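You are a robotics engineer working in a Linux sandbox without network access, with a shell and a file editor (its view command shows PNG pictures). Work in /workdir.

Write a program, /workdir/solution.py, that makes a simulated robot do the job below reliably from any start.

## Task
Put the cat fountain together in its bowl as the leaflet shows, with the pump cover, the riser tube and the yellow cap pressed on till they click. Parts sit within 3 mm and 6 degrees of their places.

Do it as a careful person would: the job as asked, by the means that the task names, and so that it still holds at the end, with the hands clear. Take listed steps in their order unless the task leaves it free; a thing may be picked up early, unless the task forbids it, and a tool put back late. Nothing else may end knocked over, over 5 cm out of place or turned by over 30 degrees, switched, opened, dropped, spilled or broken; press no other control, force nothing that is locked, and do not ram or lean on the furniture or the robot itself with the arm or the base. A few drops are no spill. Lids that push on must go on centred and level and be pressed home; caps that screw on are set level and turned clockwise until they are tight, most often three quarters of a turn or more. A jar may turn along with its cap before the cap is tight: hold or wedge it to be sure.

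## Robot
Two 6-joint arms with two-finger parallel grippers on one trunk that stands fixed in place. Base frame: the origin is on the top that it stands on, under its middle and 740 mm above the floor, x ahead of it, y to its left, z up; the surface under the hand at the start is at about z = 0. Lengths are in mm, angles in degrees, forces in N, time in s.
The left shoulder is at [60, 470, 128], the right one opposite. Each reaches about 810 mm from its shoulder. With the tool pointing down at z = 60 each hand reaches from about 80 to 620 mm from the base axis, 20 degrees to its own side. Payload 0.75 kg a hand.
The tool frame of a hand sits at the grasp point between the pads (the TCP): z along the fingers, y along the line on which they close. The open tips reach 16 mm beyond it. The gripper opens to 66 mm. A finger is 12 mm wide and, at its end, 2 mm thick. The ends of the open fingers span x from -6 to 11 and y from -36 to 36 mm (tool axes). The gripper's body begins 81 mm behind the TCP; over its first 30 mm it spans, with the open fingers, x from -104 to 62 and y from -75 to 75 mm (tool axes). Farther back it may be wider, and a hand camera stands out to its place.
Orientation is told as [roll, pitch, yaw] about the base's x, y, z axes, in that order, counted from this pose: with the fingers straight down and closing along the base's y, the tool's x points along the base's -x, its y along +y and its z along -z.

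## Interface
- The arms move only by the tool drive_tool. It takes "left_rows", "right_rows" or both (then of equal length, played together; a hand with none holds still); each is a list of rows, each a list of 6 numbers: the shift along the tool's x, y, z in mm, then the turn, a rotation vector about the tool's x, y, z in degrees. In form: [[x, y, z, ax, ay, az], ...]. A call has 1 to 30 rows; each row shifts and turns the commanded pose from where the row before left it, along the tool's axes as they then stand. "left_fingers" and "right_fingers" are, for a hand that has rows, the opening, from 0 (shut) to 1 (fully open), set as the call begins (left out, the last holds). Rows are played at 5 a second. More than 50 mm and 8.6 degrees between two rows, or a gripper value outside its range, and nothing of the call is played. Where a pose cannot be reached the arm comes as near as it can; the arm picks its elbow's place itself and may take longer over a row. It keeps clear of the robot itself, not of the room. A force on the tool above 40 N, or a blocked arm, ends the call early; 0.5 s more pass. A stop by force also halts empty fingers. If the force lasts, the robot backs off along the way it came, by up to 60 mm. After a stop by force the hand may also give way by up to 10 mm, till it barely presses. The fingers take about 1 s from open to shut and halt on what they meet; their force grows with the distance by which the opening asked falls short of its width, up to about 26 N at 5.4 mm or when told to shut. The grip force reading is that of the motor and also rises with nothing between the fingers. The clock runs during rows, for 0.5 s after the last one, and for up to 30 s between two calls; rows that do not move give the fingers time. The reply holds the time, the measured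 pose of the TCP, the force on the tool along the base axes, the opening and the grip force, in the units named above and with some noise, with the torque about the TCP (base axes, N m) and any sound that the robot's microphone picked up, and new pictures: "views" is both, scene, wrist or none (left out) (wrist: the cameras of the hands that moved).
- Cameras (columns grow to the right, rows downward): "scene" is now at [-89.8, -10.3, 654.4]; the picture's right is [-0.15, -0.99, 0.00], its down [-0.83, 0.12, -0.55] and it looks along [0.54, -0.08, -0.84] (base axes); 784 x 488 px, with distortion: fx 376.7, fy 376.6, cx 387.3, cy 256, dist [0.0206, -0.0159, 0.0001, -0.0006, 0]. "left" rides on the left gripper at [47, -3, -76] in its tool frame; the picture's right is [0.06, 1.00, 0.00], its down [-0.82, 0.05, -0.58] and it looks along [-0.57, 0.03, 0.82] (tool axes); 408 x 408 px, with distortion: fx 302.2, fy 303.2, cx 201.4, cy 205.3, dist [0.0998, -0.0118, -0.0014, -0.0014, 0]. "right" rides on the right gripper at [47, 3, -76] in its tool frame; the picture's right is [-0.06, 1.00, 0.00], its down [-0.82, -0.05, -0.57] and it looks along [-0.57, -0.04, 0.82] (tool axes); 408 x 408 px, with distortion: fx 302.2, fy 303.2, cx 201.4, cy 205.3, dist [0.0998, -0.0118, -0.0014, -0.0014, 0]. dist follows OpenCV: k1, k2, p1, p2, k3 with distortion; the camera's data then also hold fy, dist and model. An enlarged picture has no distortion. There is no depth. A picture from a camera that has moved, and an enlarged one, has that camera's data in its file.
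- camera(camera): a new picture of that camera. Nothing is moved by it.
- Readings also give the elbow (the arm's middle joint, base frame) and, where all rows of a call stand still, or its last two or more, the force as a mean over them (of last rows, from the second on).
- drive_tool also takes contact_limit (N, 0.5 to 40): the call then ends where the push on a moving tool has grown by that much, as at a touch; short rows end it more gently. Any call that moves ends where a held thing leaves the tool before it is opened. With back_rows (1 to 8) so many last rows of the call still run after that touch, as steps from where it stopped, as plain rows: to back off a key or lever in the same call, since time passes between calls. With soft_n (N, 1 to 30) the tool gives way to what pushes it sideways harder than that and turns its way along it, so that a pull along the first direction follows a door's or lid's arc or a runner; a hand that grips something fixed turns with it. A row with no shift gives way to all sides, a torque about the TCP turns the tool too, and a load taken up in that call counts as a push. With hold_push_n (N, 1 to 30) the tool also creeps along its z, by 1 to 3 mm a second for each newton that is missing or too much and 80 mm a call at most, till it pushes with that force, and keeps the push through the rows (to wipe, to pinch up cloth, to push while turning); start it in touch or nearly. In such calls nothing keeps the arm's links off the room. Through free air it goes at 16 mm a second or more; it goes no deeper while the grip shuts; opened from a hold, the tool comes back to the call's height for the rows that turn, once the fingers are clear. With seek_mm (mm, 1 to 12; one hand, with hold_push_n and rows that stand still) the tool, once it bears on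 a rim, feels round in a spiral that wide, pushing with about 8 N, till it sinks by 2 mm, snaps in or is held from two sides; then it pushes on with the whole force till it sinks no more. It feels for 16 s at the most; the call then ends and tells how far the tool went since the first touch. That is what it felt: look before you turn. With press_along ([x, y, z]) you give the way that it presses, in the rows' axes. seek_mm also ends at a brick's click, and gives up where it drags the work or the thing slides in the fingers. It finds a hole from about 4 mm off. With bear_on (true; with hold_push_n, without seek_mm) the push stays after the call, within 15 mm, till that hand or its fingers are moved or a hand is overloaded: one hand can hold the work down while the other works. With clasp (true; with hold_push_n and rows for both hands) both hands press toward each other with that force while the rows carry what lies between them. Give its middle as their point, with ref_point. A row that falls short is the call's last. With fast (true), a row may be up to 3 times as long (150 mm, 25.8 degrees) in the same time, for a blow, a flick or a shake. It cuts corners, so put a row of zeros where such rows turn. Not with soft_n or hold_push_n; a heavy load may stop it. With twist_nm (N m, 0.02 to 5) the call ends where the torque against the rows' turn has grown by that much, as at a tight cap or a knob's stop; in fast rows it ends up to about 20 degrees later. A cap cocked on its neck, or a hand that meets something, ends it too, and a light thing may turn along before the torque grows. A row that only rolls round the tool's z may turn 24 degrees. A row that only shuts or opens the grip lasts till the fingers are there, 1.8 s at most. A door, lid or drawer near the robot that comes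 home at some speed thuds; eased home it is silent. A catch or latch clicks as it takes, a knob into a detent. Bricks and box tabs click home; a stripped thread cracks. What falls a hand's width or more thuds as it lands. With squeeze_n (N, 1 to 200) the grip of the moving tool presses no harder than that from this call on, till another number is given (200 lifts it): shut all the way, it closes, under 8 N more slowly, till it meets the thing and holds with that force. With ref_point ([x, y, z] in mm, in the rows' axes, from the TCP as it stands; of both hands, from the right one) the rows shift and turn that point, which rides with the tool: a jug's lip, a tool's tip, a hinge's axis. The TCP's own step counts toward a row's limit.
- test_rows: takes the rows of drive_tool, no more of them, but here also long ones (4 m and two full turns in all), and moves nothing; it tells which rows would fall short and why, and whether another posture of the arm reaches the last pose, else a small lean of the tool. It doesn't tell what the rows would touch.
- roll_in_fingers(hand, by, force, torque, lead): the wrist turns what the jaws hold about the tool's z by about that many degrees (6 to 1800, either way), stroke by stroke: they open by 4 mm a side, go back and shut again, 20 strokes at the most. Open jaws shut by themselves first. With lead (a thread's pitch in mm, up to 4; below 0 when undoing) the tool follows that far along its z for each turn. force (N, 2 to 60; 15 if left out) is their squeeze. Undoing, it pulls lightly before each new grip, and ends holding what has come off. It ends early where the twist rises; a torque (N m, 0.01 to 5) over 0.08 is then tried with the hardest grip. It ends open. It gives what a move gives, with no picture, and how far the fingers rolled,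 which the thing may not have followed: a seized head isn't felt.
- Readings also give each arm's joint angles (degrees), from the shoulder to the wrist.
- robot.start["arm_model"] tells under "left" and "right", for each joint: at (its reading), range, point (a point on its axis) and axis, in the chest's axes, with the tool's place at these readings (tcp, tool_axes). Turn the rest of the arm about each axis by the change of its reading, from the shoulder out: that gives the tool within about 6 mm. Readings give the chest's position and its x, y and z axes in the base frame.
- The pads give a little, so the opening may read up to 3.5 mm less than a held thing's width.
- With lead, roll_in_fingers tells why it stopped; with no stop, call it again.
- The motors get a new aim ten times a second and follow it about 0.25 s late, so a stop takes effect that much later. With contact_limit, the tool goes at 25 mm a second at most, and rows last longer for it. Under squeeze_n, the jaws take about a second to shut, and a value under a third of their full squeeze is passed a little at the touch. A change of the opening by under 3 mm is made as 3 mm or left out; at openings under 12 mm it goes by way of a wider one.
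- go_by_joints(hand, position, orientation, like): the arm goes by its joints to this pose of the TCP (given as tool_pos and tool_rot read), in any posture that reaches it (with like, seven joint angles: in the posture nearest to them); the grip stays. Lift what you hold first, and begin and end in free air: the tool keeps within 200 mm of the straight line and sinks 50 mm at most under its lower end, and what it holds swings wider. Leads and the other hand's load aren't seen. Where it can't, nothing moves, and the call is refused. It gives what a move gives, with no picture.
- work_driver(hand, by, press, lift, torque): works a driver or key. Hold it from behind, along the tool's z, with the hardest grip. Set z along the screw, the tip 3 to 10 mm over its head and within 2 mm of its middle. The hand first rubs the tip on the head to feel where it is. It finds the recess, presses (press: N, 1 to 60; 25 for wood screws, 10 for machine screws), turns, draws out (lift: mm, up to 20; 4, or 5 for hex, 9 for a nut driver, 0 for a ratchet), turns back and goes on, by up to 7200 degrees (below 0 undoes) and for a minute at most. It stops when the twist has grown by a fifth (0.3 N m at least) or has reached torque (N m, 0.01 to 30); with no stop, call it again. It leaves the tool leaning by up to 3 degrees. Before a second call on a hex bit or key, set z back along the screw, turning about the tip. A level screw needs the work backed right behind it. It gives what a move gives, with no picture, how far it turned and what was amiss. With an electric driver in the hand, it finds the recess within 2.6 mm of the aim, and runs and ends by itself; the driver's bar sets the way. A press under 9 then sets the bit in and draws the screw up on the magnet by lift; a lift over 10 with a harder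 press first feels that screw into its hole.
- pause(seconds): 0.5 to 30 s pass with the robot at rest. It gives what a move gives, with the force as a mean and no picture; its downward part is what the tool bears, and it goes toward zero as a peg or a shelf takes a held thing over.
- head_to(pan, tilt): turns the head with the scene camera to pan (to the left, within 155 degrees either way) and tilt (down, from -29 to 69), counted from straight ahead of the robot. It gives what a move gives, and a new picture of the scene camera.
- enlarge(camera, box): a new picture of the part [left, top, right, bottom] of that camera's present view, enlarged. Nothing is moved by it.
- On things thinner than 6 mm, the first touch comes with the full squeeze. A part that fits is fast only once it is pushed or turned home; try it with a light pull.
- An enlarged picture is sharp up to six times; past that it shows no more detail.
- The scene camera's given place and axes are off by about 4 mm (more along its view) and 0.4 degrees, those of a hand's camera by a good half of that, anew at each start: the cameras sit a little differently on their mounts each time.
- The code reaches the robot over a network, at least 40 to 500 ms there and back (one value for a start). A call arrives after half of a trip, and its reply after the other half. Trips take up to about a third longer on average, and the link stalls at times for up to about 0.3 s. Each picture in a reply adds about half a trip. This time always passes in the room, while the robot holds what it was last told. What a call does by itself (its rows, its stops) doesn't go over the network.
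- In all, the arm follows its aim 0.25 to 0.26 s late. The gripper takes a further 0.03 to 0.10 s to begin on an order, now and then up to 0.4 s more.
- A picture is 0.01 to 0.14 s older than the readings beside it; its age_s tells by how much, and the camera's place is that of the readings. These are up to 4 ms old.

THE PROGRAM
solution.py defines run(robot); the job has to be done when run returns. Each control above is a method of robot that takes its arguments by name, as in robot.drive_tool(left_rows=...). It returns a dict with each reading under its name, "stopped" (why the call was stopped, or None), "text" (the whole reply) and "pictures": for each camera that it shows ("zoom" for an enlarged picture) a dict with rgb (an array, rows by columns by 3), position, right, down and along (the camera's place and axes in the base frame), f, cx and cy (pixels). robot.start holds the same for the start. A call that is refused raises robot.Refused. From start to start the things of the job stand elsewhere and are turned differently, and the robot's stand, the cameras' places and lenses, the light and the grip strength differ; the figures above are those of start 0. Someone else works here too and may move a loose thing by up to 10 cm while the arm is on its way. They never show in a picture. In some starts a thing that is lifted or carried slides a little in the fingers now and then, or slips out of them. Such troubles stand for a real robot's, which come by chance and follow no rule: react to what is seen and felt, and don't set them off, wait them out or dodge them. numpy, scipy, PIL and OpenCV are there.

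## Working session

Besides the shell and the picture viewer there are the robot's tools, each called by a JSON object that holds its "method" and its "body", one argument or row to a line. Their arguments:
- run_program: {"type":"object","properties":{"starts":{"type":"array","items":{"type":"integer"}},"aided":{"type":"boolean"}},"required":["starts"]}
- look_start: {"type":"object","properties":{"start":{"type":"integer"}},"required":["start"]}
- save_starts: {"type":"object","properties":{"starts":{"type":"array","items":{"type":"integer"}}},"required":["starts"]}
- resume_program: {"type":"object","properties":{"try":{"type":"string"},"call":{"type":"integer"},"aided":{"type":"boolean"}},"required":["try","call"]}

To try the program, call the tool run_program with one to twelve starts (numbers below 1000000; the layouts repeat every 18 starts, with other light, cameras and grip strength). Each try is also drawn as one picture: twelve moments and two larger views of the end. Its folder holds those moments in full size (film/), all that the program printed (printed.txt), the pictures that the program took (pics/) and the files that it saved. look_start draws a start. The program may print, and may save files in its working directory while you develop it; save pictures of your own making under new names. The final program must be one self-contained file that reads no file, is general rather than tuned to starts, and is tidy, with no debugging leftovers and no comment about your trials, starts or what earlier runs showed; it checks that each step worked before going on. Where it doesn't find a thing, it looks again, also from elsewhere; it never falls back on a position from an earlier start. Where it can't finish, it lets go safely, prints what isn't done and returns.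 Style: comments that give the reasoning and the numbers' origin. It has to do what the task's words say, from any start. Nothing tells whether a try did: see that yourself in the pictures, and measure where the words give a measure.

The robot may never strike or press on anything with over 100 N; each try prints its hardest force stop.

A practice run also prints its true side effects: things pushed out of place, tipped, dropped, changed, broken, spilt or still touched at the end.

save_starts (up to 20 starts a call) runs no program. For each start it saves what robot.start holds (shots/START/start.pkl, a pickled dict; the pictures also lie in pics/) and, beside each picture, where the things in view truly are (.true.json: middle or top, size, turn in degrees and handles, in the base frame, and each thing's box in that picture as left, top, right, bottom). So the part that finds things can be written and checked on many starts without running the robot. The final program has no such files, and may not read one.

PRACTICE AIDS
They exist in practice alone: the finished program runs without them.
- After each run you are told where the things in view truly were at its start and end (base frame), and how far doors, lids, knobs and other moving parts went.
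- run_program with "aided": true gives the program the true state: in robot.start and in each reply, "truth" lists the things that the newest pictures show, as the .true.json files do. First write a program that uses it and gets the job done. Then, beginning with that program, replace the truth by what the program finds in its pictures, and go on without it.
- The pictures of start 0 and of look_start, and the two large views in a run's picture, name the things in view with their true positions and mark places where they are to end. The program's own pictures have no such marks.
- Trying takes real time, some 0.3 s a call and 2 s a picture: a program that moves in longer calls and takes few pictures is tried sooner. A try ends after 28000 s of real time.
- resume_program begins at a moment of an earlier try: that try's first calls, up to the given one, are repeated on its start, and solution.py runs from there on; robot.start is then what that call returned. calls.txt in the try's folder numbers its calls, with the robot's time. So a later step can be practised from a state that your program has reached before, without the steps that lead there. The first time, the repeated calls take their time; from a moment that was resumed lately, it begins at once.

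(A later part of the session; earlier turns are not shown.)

```bash
cd /workdir/dev; ls -la; wc -l m*.py; cat mk.sh; cat m0_geom.py m2_fit.py
```

```text
total 1012
drwxr-xr-x 2 agent agent   4096 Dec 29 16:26 .
drwxr-xr-x 9 agent agent   4096 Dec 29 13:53 ..
-rw-r--r-- 1 agent agent   4062 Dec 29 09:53 base.py
-rw-r--r-- 1 agent agent   1588 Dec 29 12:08 c1.py
-rw-r--r-- 1 agent agent   2845 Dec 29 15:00 dbg.py
-rw-r--r-- 1 agent agent    775 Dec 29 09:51 e1.py
-rw-r--r-- 1 agent agent   1316 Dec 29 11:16 e10.py
-rw-r--r-- 1 agent agent   1347 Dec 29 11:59 e11.py
-rw-r--r-- 1 agent agent    418 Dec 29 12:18 e12.py
-rw-r--r-- 1 agent agent   1543 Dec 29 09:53 e2.py
-rw-r--r-- 1 agent agent    110 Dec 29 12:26 e20.py
-rw-r--r-- 1 agent agent    881 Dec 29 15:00 e21.py
-rw-r--r-- 1 agent agent   1753 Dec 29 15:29 e22.py
-rw-r--r-- 1 agent agent   1825 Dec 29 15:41 e23.py
-rw-r--r-- 1 agent agent   1572 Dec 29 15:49 e24.py
-rw-r--r-- 1 agent agent   1841 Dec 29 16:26 e25.py
-rw-r--r-- 1 agent agent   1309 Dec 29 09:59 e3.py
-rw-r--r-- 1 agent agent    984 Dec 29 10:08 e4.py
-rw-r--r-- 1 agent agent    875 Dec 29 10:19 e5.py
-rw-r--r-- 1 agent agent   2525 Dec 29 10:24 e6.py
-rw-r--r-- 1 agent agent   1168 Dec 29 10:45 e7.py
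-rw-r--r-- 1 agent agent   1483 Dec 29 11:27 e8.py
-rw-r--r-- 1 agent agent   2091 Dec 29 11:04 e9.py
-rw-r--r-- 1 agent agent    709 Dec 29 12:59 f.py
-rw-r--r-- 1 agent agent   1005 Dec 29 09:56 g1.py
-rw-r--r-- 1 agent agent   2325 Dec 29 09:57 g2.py
-rw-r--r-- 1 agent agent   1056 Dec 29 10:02 g3.pkl
-rw-r--r-- 1 agent agent    775 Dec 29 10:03 g3.py
-rw-r--r-- 1 agent agent   1056 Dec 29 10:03 g3b.pkl
-rw-r--r-- 1 agent agent   3492 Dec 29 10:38 g4.py
-rw-r--r-- 1 agent agent   1270 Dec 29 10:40 g5.py
-rw-r--r-- 1 agent agent   5406 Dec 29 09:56 geo.py
-rw-r--r-- 1 agent agent 651082 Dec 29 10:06 k1.pkl
-rw-r--r-- 1 agent agent   1248 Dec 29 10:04 k1.py
-rw-r--r-- 1 agent agent   2072 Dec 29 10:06 k2.py
-rw-r--r-- 1 agent agent   1233 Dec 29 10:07 k3.py
-rw-r--r-- 1 agent agent   1513 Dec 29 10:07 k4.py
-rw-r--r-- 1 agent agent    779 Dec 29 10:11 k5.py
-rw-r--r-- 1 agent agent    506 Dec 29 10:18 k6.py
-rw-r--r-- 1 agent agent    674 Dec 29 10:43 k7.py
-rw-r--r-- 1 agent agent   1050 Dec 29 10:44 k8.py
-rw-r--r-- 1 agent agent    926 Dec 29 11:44 k9.py
-rw-r--r-- 1 agent agent    695 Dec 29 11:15 last.py
-rw-r--r-- 1 agent agent   2102 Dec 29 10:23 lib.py
-rw-r--r-- 1 agent agent    725 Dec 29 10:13 log.py
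-rw-r--r-- 1 agent agent   2643 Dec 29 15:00 m0_geom.py
-rw-r--r-- 1 agent agent  15527 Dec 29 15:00 m2_fit.py
-rw-r--r-- 1 agent agent   7406 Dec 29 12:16 m3_old.txt
-rw-r--r-- 1 agent agent  10285 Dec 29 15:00 m3_parts.py
-rw-r--r-- 1 agent agent  15624 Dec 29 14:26 m4_arm.py
-rw-r--r-- 1 agent agent   8748 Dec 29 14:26 m5_plan.py
-rw-r--r-- 1 agent agent   4077 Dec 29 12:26 m6_cal.py
-rw-r--r-- 1 agent agent   6353 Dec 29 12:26 m7_survey.py
-rw-r--r-- 1 agent agent  31414 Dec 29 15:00 m8_job.py
-rw-r--r-- 1 agent agent   8536 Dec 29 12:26 m8_old.txt
-rwxr-xr-x 1 agent agent    119 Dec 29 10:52 mk.sh
-rwxr-xr-x 1 agent agent    121 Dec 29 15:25 n.sh
-rw-r--r-- 1 agent agent    804 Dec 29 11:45 pickfits.py
-rw-r--r-- 1 agent agent   1413 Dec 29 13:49 r1.py
-rw-r--r-- 1 agent agent   1218 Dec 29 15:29 res.py
-rw-r--r-- 1 agent agent   2658 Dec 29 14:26 rp.py
-rw-r--r-- 1 agent agent   1003 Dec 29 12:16 s1.py
-rw-r--r-- 1 agent agent   2053 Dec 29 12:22 s2.py
-rw-r--r-- 1 agent agent    331 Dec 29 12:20 s3.py
-rw-r--r-- 1 agent agent    937 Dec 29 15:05 s4.py
-rw-r--r-- 1 agent agent    784 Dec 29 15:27 s5.py
-rw-r--r-- 1 agent agent    786 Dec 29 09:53 sheet.py
-rw-r--r-- 1 agent agent    624 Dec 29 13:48 slips.py
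-rw-r--r-- 1 agent agent    271 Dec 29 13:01 sub.py
-rw-r--r-- 1 agent agent    954 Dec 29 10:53 t.py
-rw-r--r-- 1 agent agent   1051 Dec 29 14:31 tplan.py
-rw-r--r-- 1 agent agent   1019 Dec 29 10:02 util.py
-rw-r--r-- 1 agent agent   1678 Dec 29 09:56 vis.py
  102 m0_geom.py
  286 m2_fit.py
  166 m3_parts.py
  294 m4_arm.py
  185 m5_plan.py
   79 m6_cal.py
  121 m7_survey.py
  614 m8_job.py
 1847 total
#!/bin/bash
cd /workdir/dev; cat m[0-9]_*.py log.py dbg.py "$@" > ../solution.py; python3 -m py_compile ../solution.py
import copy

import cv2
import numpy as np
from scipy.linalg import block_diag
from scipy.optimize import least_squares
from scipy.spatial.transform import Rotation

# ----------------------------------------------------------------------------
# Poses (mm and degrees throughout)
# ----------------------------------------------------------------------------

UP = np.array([0.0, 0.0, 1.0])
TOOL_DOWN = np.diag([-1.0, 1.0, -1.0])      # the tool's axes at roll = pitch = yaw = 0


def turn(vector):
    """Rotation matrix of a rotation vector."""
    return cv2.Rodrigues(np.radians(np.asarray(vector, float)))[0]


def turn_of(matrix):
    """Rotation vector of a rotation matrix."""
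    return np.degrees(Rotation.from_matrix(matrix).as_rotvec())


def yawed(angle):
    return turn([0, 0, angle])


def pitched(angle):
    return turn([0, angle, 0])


def norm(v):
    return float(np.linalg.norm(v))


def unit(v):
    return v / np.maximum(np.linalg.norm(v, axis=-1, keepdims=True), 1e-9)


def heading(v):
    return float(np.degrees(np.arctan2(v[1], v[0])))


def wrap(angle, period=360.0):
    return (angle + period / 2) % period - period / 2


def swing(a, b):
    """The smallest rotation that takes the unit vector a to b."""
    axis = np.cross(a, b)
    return turn(unit(axis) * np.degrees(np.arctan2(norm(axis), a @ b)))


class Pose:
    """A place p with axes R (columns)."""

    def __init__(self, p=(0, 0, 0), R=None):
        self.p = np.array(p, float)
        self.R = np.eye(3) if R is None else np.array(R, float)

    def __matmul__(self, other):
        return Pose(self.p + self.R @ other.p, self.R @ other.R)

    def __call__(self, points):
        return self.p + np.asarray(points, float) @ self.R.T

    def inv(self):
        return Pose(-self.R.T @ self.p, self.R.T)

    def shifted(self, by):
        return Pose(self.p + by, self.R)

    def raised(self, by):
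        return self.shifted(UP * by)

    def nudged(self, step):
        """Shifted by step[:3] and turned about its own place by step[3:], in outer axes."""
        return Pose(self.p + step[:3], turn(step[3:]) @ self.R)

    def minus(self, other):
        """The step by which other is nudged to self."""
        return np.r_[self.p - other.p, turn_of(self.R @ other.R.T)]

    def upright(self):
        return Pose(self.p, swing(self.R[:, 2], UP) @ self.R)

    @property
    def tilt(self):
        return float(np.degrees(np.arccos(np.clip(self.R[2, 2], -1, 1))))

    @property
    def yaw(self):
        return heading(self.upright().R[:, 0])


def turned(pose, angles):
    return [pose @ Pose(R=yawed(angle)) for angle in angles]


# ----------------------------------------------------------------------------
# Fitting a part's edges to a picture
# ----------------------------------------------------------------------------

def camera_pose(picture):
    u, _, vt = np.linalg.svd(np.column_stack([picture["right"], picture["down"], picture["along"]]))
    return Pose(picture["position"], u @ vt)


class View:
    """A picture as seen by a pinhole camera. pose has the axes right, down, along."""

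    def __init__(self, picture):
        rgb = np.ascontiguousarray(picture["rgb"])
        self.f = float(picture["f"])
        self.centre = np.array([picture["cx"], picture["cy"]], float)
        self.size = np.array(rgb.shape[1::-1])
        self.hidden = np.zeros(rgb.shape[:2], np.uint8)     # pixels that tell nothing
        if picture.get("dist") is not None:
            lens = np.array([[self.f, 0, self.centre[0]], [0, picture["fy"], self.centre[1]], [0, 0, 1]])
            plain = lens.copy()
            plain[1, 1] = self.f
            u, v = cv2.initUndistortRectifyMap(lens, np.array(picture["dist"], float), None, plain,
                                               tuple(map(int, self.size)), cv2.CV_32FC1)
            rgb = cv2.remap(rgb, u, v, cv2.INTER_CUBIC, borderMode=cv2.BORDER_REPLICATE)
            self.hidden[~self.inside(np.dstack([u, v]), 1)] = 1
        self.pose = camera_pose(picture)
        self.rgb = rgb
        self.image = cv2.GaussianBlur(rgb.astype(np.float32), (0, 0), 0.7)
        self._edge_maps = {}

    def local(self, points):
        return (np.asarray(points) - self.pose.p) @ self.pose.R

    def project(self, points):
        d = self.local(points)
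        return self.centre + self.f * d[..., :2] / np.maximum(d[..., 2:], 1.0)

    def scale(self, point):
        """Pixels a millimetre at this point."""
        return self.f / max(self.local(point)[2], 1.0)

    def ray(self, uv):
        uv = np.asarray(uv, float)
        return np.concatenate([(uv - self.centre) / self.f, np.ones(uv.shape[:-1] + (1,))], -1) @ self.pose.R.T

    def on_level(self, uv, z):
        d = self.ray(uv)
        return self.pose.p + d * ((z - self.pose.p[2]) / d[..., 2:])

    def inside(self, uv, margin=3):
        return ((uv > margin) & (uv < self.size - 1 - margin)).all(-1)

    def open_at(self, uv):
        ij = np.clip(np.round(uv).astype(int), 0, self.size - 1)
        return self.inside(uv) & (self.hidden[ij[..., 1], ij[..., 0]] == 0)

    def sample(self, uv, image=None):
        image = self.image if image is None else image
        grid = np.asarray(uv, np.float32).reshape(len(uv), -1, 2)
        out = cv2.remap(image, grid, None, cv2.INTER_LINEAR, borderMode=cv2.BORDER_REPLICATE)
        return out.reshape(uv.shape[:-1] + image.shape[2:])

    def hide(self, points, margin):
        """Marks the outline of these points, grown by margin pixels, as hidden."""
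        hull = cv2.convexHull(np.clip(self.project(points), -9000, 9000).round().astype(np.int32))
        cv2.fillConvexPoly(self.hidden, hull, 1)
        cv2.polylines(self.hidden, [hull], True, 1, max(1, int(2 * margin)))

    def edge_maps(self, shrink, border):
        """For 8 directions, how much each pixel of the shrunk picture looks like an edge across it."""
        if shrink not in self._edge_maps:
            image = cv2.GaussianBlur(self.image, (0, 0), 0.3 + 0.3 * shrink)
            gain = 12.0 / np.sqrt(cv2.blur(image.mean(2), (5, 5)) + 25.0)
            gx, gy = (cv2.Sobel(image, cv2.CV_32F, *d) * (gain[..., None] / 8) for d in ((1, 0), (0, 1)))
            xx, xy, yy = (gx * gx).sum(2), (gx * gy).sum(2), (gy * gy).sum(2)
            maps = []
            for a in np.arange(8) * np.pi / 8:
                across = np.maximum(np.cos(a) ** 2 * xx + np.sin(2 * a) * xy + np.sin(a) ** 2 * yy, 0)
                along = np.maximum(xx + yy - across, 0)
                strength = np.maximum(np.sqrt(across) - 1.5 * np.sqrt(along), 0)
                strength = strength / (strength + 5.0)
                # Less its surroundings, so that soft shadows count for little.
                strength -= 0.7 * cv2.GaussianBlur(strength, (0, 0), 2.0 + shrink)
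                strength[self.hidden > 0] = 0.03
                strength = cv2.dilate(strength, np.ones((shrink + 1, shrink + 1), np.uint8))
                maps.append(strength[::shrink, ::shrink])
            self._edge_maps[shrink] = np.array(maps)
        if (shrink, border) not in self._edge_maps:
            self._edge_maps[shrink, border] = np.pad(self._edge_maps[shrink], ((0, 0), (border,) * 2, (border,) * 2), constant_values=0.03)
        return self._edge_maps[shrink, border]

    def edges_near(self, uv, normal, reach):
        """Along each normal, the offset and strength of the likeliest edge within reach pixels."""
        offsets = np.arange(-reach - 1.5, reach + 1.51, 0.5)
        tangent = normal[:, ::-1] * [1, -1]
        grid = (uv[:, None, None] + offsets[None, :, None, None] * normal[:, None, None]
                + np.arange(-2.0, 2.1)[None, None, :, None] * tangent[:, None, None])
        profile = self.sample(grid).mean(2)
        gain = 12.0 / np.sqrt(profile.mean((1, 2)) + 25.0)
        slope = np.linalg.norm(profile[:, 4:] - profile[:, :-4], axis=2) * gain[:, None]
        offsets = offsets[2:-2]
        mid = slope[:, 1:-1]
        peak = (mid >= slope[:, :-2]) & (mid > slope[:, 2:])
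        merit = peak * np.sqrt(mid) * np.exp(-(offsets[1:-1] / reach) ** 2)
        k, i = merit.argmax(1) + 1, np.arange(len(uv))
        a, b, c = slope[i, k - 1], slope[i, k], slope[i, k + 1]
        found = merit.max(1) > 0
        return (offsets[k] + np.clip(0.25 * (a - c) / np.minimum(a - 2 * b + c, -1e-6), -0.3, 0.3)) * found, b * found


class Shape:
    """A part, with its origin under its middle.

    profile: its outline (radius, height), which is turned about z; circles: the corners that show as
    edges; sides: pairs of corners between which its outline shows; lines: other edges, each as two
    ends and the normals of the faces that meet there; blocks: boxes (low, high) that also hide things;
    marks: tells by radius and height which edges set it apart from the many other circles in the bowl.
    """
    CELLS = 4       # cells a millimetre in the map of the profile
    STEPS = np.r_[np.arange(0.5, 12, 0.5), np.arange(12, 200, 1.5)]

    def __init__(self, profile, circles=(), sides=(), lines=(), blocks=(), marks=lambda r, z: r < 0):
        self.circles, self.sides, self.blocks, self.marks = circles, sides, blocks, marks
        self.lines = [np.array(line, float) for line in lines]
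        rings = [yawed(a) @ [r, 0, z] for r, z in profile for a in range(0, 360, 15 if r > 40 else 30)]
        self.corners = np.array(rings + [end for line in self.lines for end in line[:2]])
        self.radius, self.height = np.hypot(*self.corners.T[:2]).max(), self.corners[:, 2].max()
        self.middle = (self.corners.min(0) + self.corners.max(0)) / 2
        solid = np.zeros((int(self.height + 4) * self.CELLS, int(self.radius + 3) * self.CELLS), np.uint8)
        if profile:
            cv2.fillPoly(solid, [np.round(np.add(profile, [0, 1]) * self.CELLS * 16).astype(np.int32)], 1, shift=4)
        self.solid = cv2.erode(solid, np.ones((3, 3), np.uint8))
        self.stretch, self.anchor = np.ones(3), np.zeros(3)

    def squashed(self, share, anchor):
        """The shape pressed together along x, toward x = anchor, to this share of its width."""
        shape = copy.copy(self)
        shape.stretch, shape.anchor = np.array([share, 1, 1]), np.array([anchor, 0, 0])
        return shape

    def weigh(self, points):
        """Which edge points are marks, and weights by which these count as much as all the rest."""
        marked = self.marks(np.hypot(points[:, 0], points[:, 1]), points[:, 2])
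        return marked, np.where(marked, np.clip((~marked).sum() / (marked.sum() + 5), 1, 4), 1.0)

    def hides(self, points, eye):
        """Which points (in the part's frame) the part hides from eye."""
        way = unit(eye - points)
        path = points[:, None] + way[:, None] * self.STEPS[None, :, None]
        r = (np.hypot(path[..., 0], path[..., 1]) * self.CELLS + 0.5).astype(int)
        z = ((path[..., 2] + 1) * self.CELLS + 0.5).astype(int)
        hit = self.solid[np.clip(z, 0, len(self.solid) - 1), np.minimum(r, self.solid.shape[1] - 1)].any(1)
        for low, high in self.blocks:
            hit |= ((path > np.add(low, 0.3)) & (path < np.subtract(high, 0.3))).all(2).any(1)
        return hit

    def edge_points(self, eye, spacing):
        """Points on the edges that face eye, about spacing mm apart, with the edges' directions."""
        points, ways = [np.zeros((0, 3))], [np.zeros((0, 3))]
        eye = self.anchor + (eye - self.anchor) / self.stretch

        def add_line(a, b):
            n = int(np.clip(norm(b - a) / spacing, 2, 60))
            points.append(a + (b - a) * ((np.arange(n) + 0.5) / n)[:, None])
            ways.append(np.tile(unit(b - a), (n, 1)))

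        for r, z in self.circles:
            a = np.linspace(0, 2 * np.pi, int(np.clip(2 * np.pi * r / spacing, 16, 150)), endpoint=False)
            points.append(np.column_stack([r * np.cos(a), r * np.sin(a), np.full(len(a), z)]))
            ways.append(np.column_stack([-np.sin(a), np.cos(a), 0 * a]))
        for (r0, z0), (r1, z1) in self.sides:
            # The outline runs where the line of sight grazes the cone.
            c = (r0 + (r1 - r0) * (eye[2] - z0) / (z1 - z0)) / max(np.hypot(eye[0], eye[1]), 1e-6)
            if abs(c) < 0.95:
                for a in np.arctan2(eye[1], eye[0]) + np.arccos(c) * np.array([-1, 1]):
                    add_line(np.array([r0 * np.cos(a), r0 * np.sin(a), z0]), np.array([r1 * np.cos(a), r1 * np.sin(a), z1]))
        for line in self.lines:
            if (line[2:] @ unit(eye - line[0]) > 0.05).any():
                add_line(line[0], line[1])
        points, ways = np.concatenate(points), np.concatenate(ways)
        seen = ~self.hides(points, eye)
        return self.anchor + (points[seen] - self.anchor) * self.stretch, ways[seen] * self.stretch


def visible_edges(view, shape, pose, others=(), pixels=5.0):
    """The edge points of the part at pose that view can see past the other (shape, pose) pairs."""
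    points, ways = shape.edge_points(pose.inv()(view.pose.p), pixels / view.scale(pose.p))
    seen = view.open_at(view.project(pose(points)))
    points, ways = points[seen], ways[seen]
    for other, place in others:
        into = place.inv()
        seen = ~other.hides(into(pose(points)), into(view.pose.p))
        points, ways = points[seen], ways[seen]
    return points, ways


def drawn(view, pose, points, ways):
    """Where the edge points lie in the picture, and the edges' normals there."""
    uv = view.project(pose(points))
    return uv, unit(view.project(pose(points + 0.1 * ways)) - uv)[:, ::-1] * [1, -1]


class Fit:
    """A fitted pose. share: the part of its edge points that lie on an edge of the picture."""

    def __init__(self, pose, share=0.0, count=0):
        self.pose, self.share, self.count, self.merit = pose, share, count, 0.0


def refine(view, shape, pose, prior, spread, others=(), reaches=(5, 4, 3, 2, 2, 1.5)):
    """Pulls the part's edges onto the picture's, held by the prior pose with its covariance."""
    stiffness = np.linalg.inv(spread)
    for k, reach in enumerate(reaches):
        if k % 3 == 0:
            points, ways = visible_edges(view, shape, pose, others)
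            if len(points) < 12:
                return Fit(pose)
            marked, weights = shape.weigh(points)
        uv, normal = drawn(view, pose, points, ways)
        offset, strength = view.edges_near(uv, normal, reach)
        found = uv + normal * offset[:, None]
        trust = weights * np.clip((strength - 3.0) / 12.0, 0, 1)
        for _ in range(3):
            at = pose(points)
            d, uv = view.local(at), view.project(at)
            miss = ((found - uv) * normal).sum(1)
            pull = np.column_stack([normal * view.f, -(normal * (uv - view.centre)).sum(1)]) / d[:, 2:] @ view.pose.R.T
            slopes = np.hstack([pull, np.radians(np.cross(at - pose.p, pull))])
            # Neighbouring points err alike, so each counts as if good to 0.7 px only.
            weight = trust / (1 + (miss / max(0.4, reach / 4)) ** 2) / 0.7 ** 2
            info = slopes.T @ (slopes * weight[:, None]) + stiffness
            pose = pose.nudged(np.linalg.solve(info, slopes.T @ (weight * miss) + stiffness @ prior.minus(pose)))
    on_edge = np.clip((strength - 3.0) / 5.0, 0, 1) * np.exp(-(miss / 0.8) ** 2)
    # Marks and other edges must both be there; a group of few points tells little.
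    shares = [(on_edge[group].sum() + 4 * on_edge.mean()) / (group.sum() + 4) for group in (marked, ~marked)]
    return Fit(pose, float(np.sqrt(np.prod(shares))), len(points))


def best_shifts(view, shape, pose, span, others, keep):
    """Slides the part's edges over the picture by up to span mm: the best (merit, shift in pixels)."""
    points, ways = visible_edges(view, shape, pose, others, pixels=7.0)
    if len(points) < 10:
        return []
    span = span * view.scale(pose.p)
    shrink = 2 if span < 60 else 3
    n = int(span / shrink) + 1
    maps = view.edge_maps(shrink, n + 1)
    uv, normal = drawn(view, pose, points, ways)
    ways = np.round(np.arctan2(normal[:, 1], normal[:, 0]) * 8 / np.pi).astype(int) % 8
    total = np.zeros((2 * n + 1, 2 * n + 1), np.float32)
    weights = shape.weigh(points)[1]
    for (u, v), way, weight in zip(np.round(uv / shrink).astype(int), ways, (weights / weights.sum()).tolist()):
        total += weight * maps[way, v + 1:v + 2 * n + 2, u + 1:u + 2 * n + 2]
    peaks = np.argwhere(total == cv2.dilate(total, np.ones((5, 5), np.uint8)))
    peaks = peaks[np.argsort(-total[tuple(peaks.T)])[:keep]]
    return [(total[v, u], (np.array([u, v]) - n) * shrink) for v, u in peaks]


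def locate(view, shape, guesses, span, spread, others=(), level=True, tries=4, expected=None):
    """The best fit within span mm of any of the guessed poses.

    With level the part keeps the guess's height while it is slid, else its distance from the camera.
    A fit away from the expected pose has to be clearly better than one near it.
    """
    starts = []
    for guess in guesses:
        middle = guess(shape.middle)
        for merit, shift in best_shifts(view, shape, guess, span, others, max(2, tries // len(guesses))):
            uv = view.project(middle) + shift
            to = view.on_level(uv, middle[2]) if level else view.pose.p + view.ray(uv) * view.local(middle)[2]
            starts.append((merit, guess.shifted(to - middle)))
    starts = [start for _, start in sorted(starts, key=lambda start: -start[0])[:tries]] + [expected or guesses[0]]
    fits = [refine(view, shape, start, start, spread, others) for start in starts]
    for fit in fits:
        step = fit.pose.minus(expected or fit.pose)
        surprise = (norm(step[:3]) + shape.radius * np.radians(norm(step[3:]))) / span
        fit.merit = fit.share * min(fit.count / 60, 1) - min(0.04 * surprise, 0.12)
    return max(fits, key=lambda fit: fit.merit)


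def spread_of(across, up, tilt, spin, axes=np.eye(3)):
    """A pose's covariance from its standard deviations; tilt and spin are about the part's own axes."""
    return block_diag(np.diag([across, across, up]) ** 2, axes @ np.diag([tilt, tilt, spin]) ** 2 @ axes.T)
```

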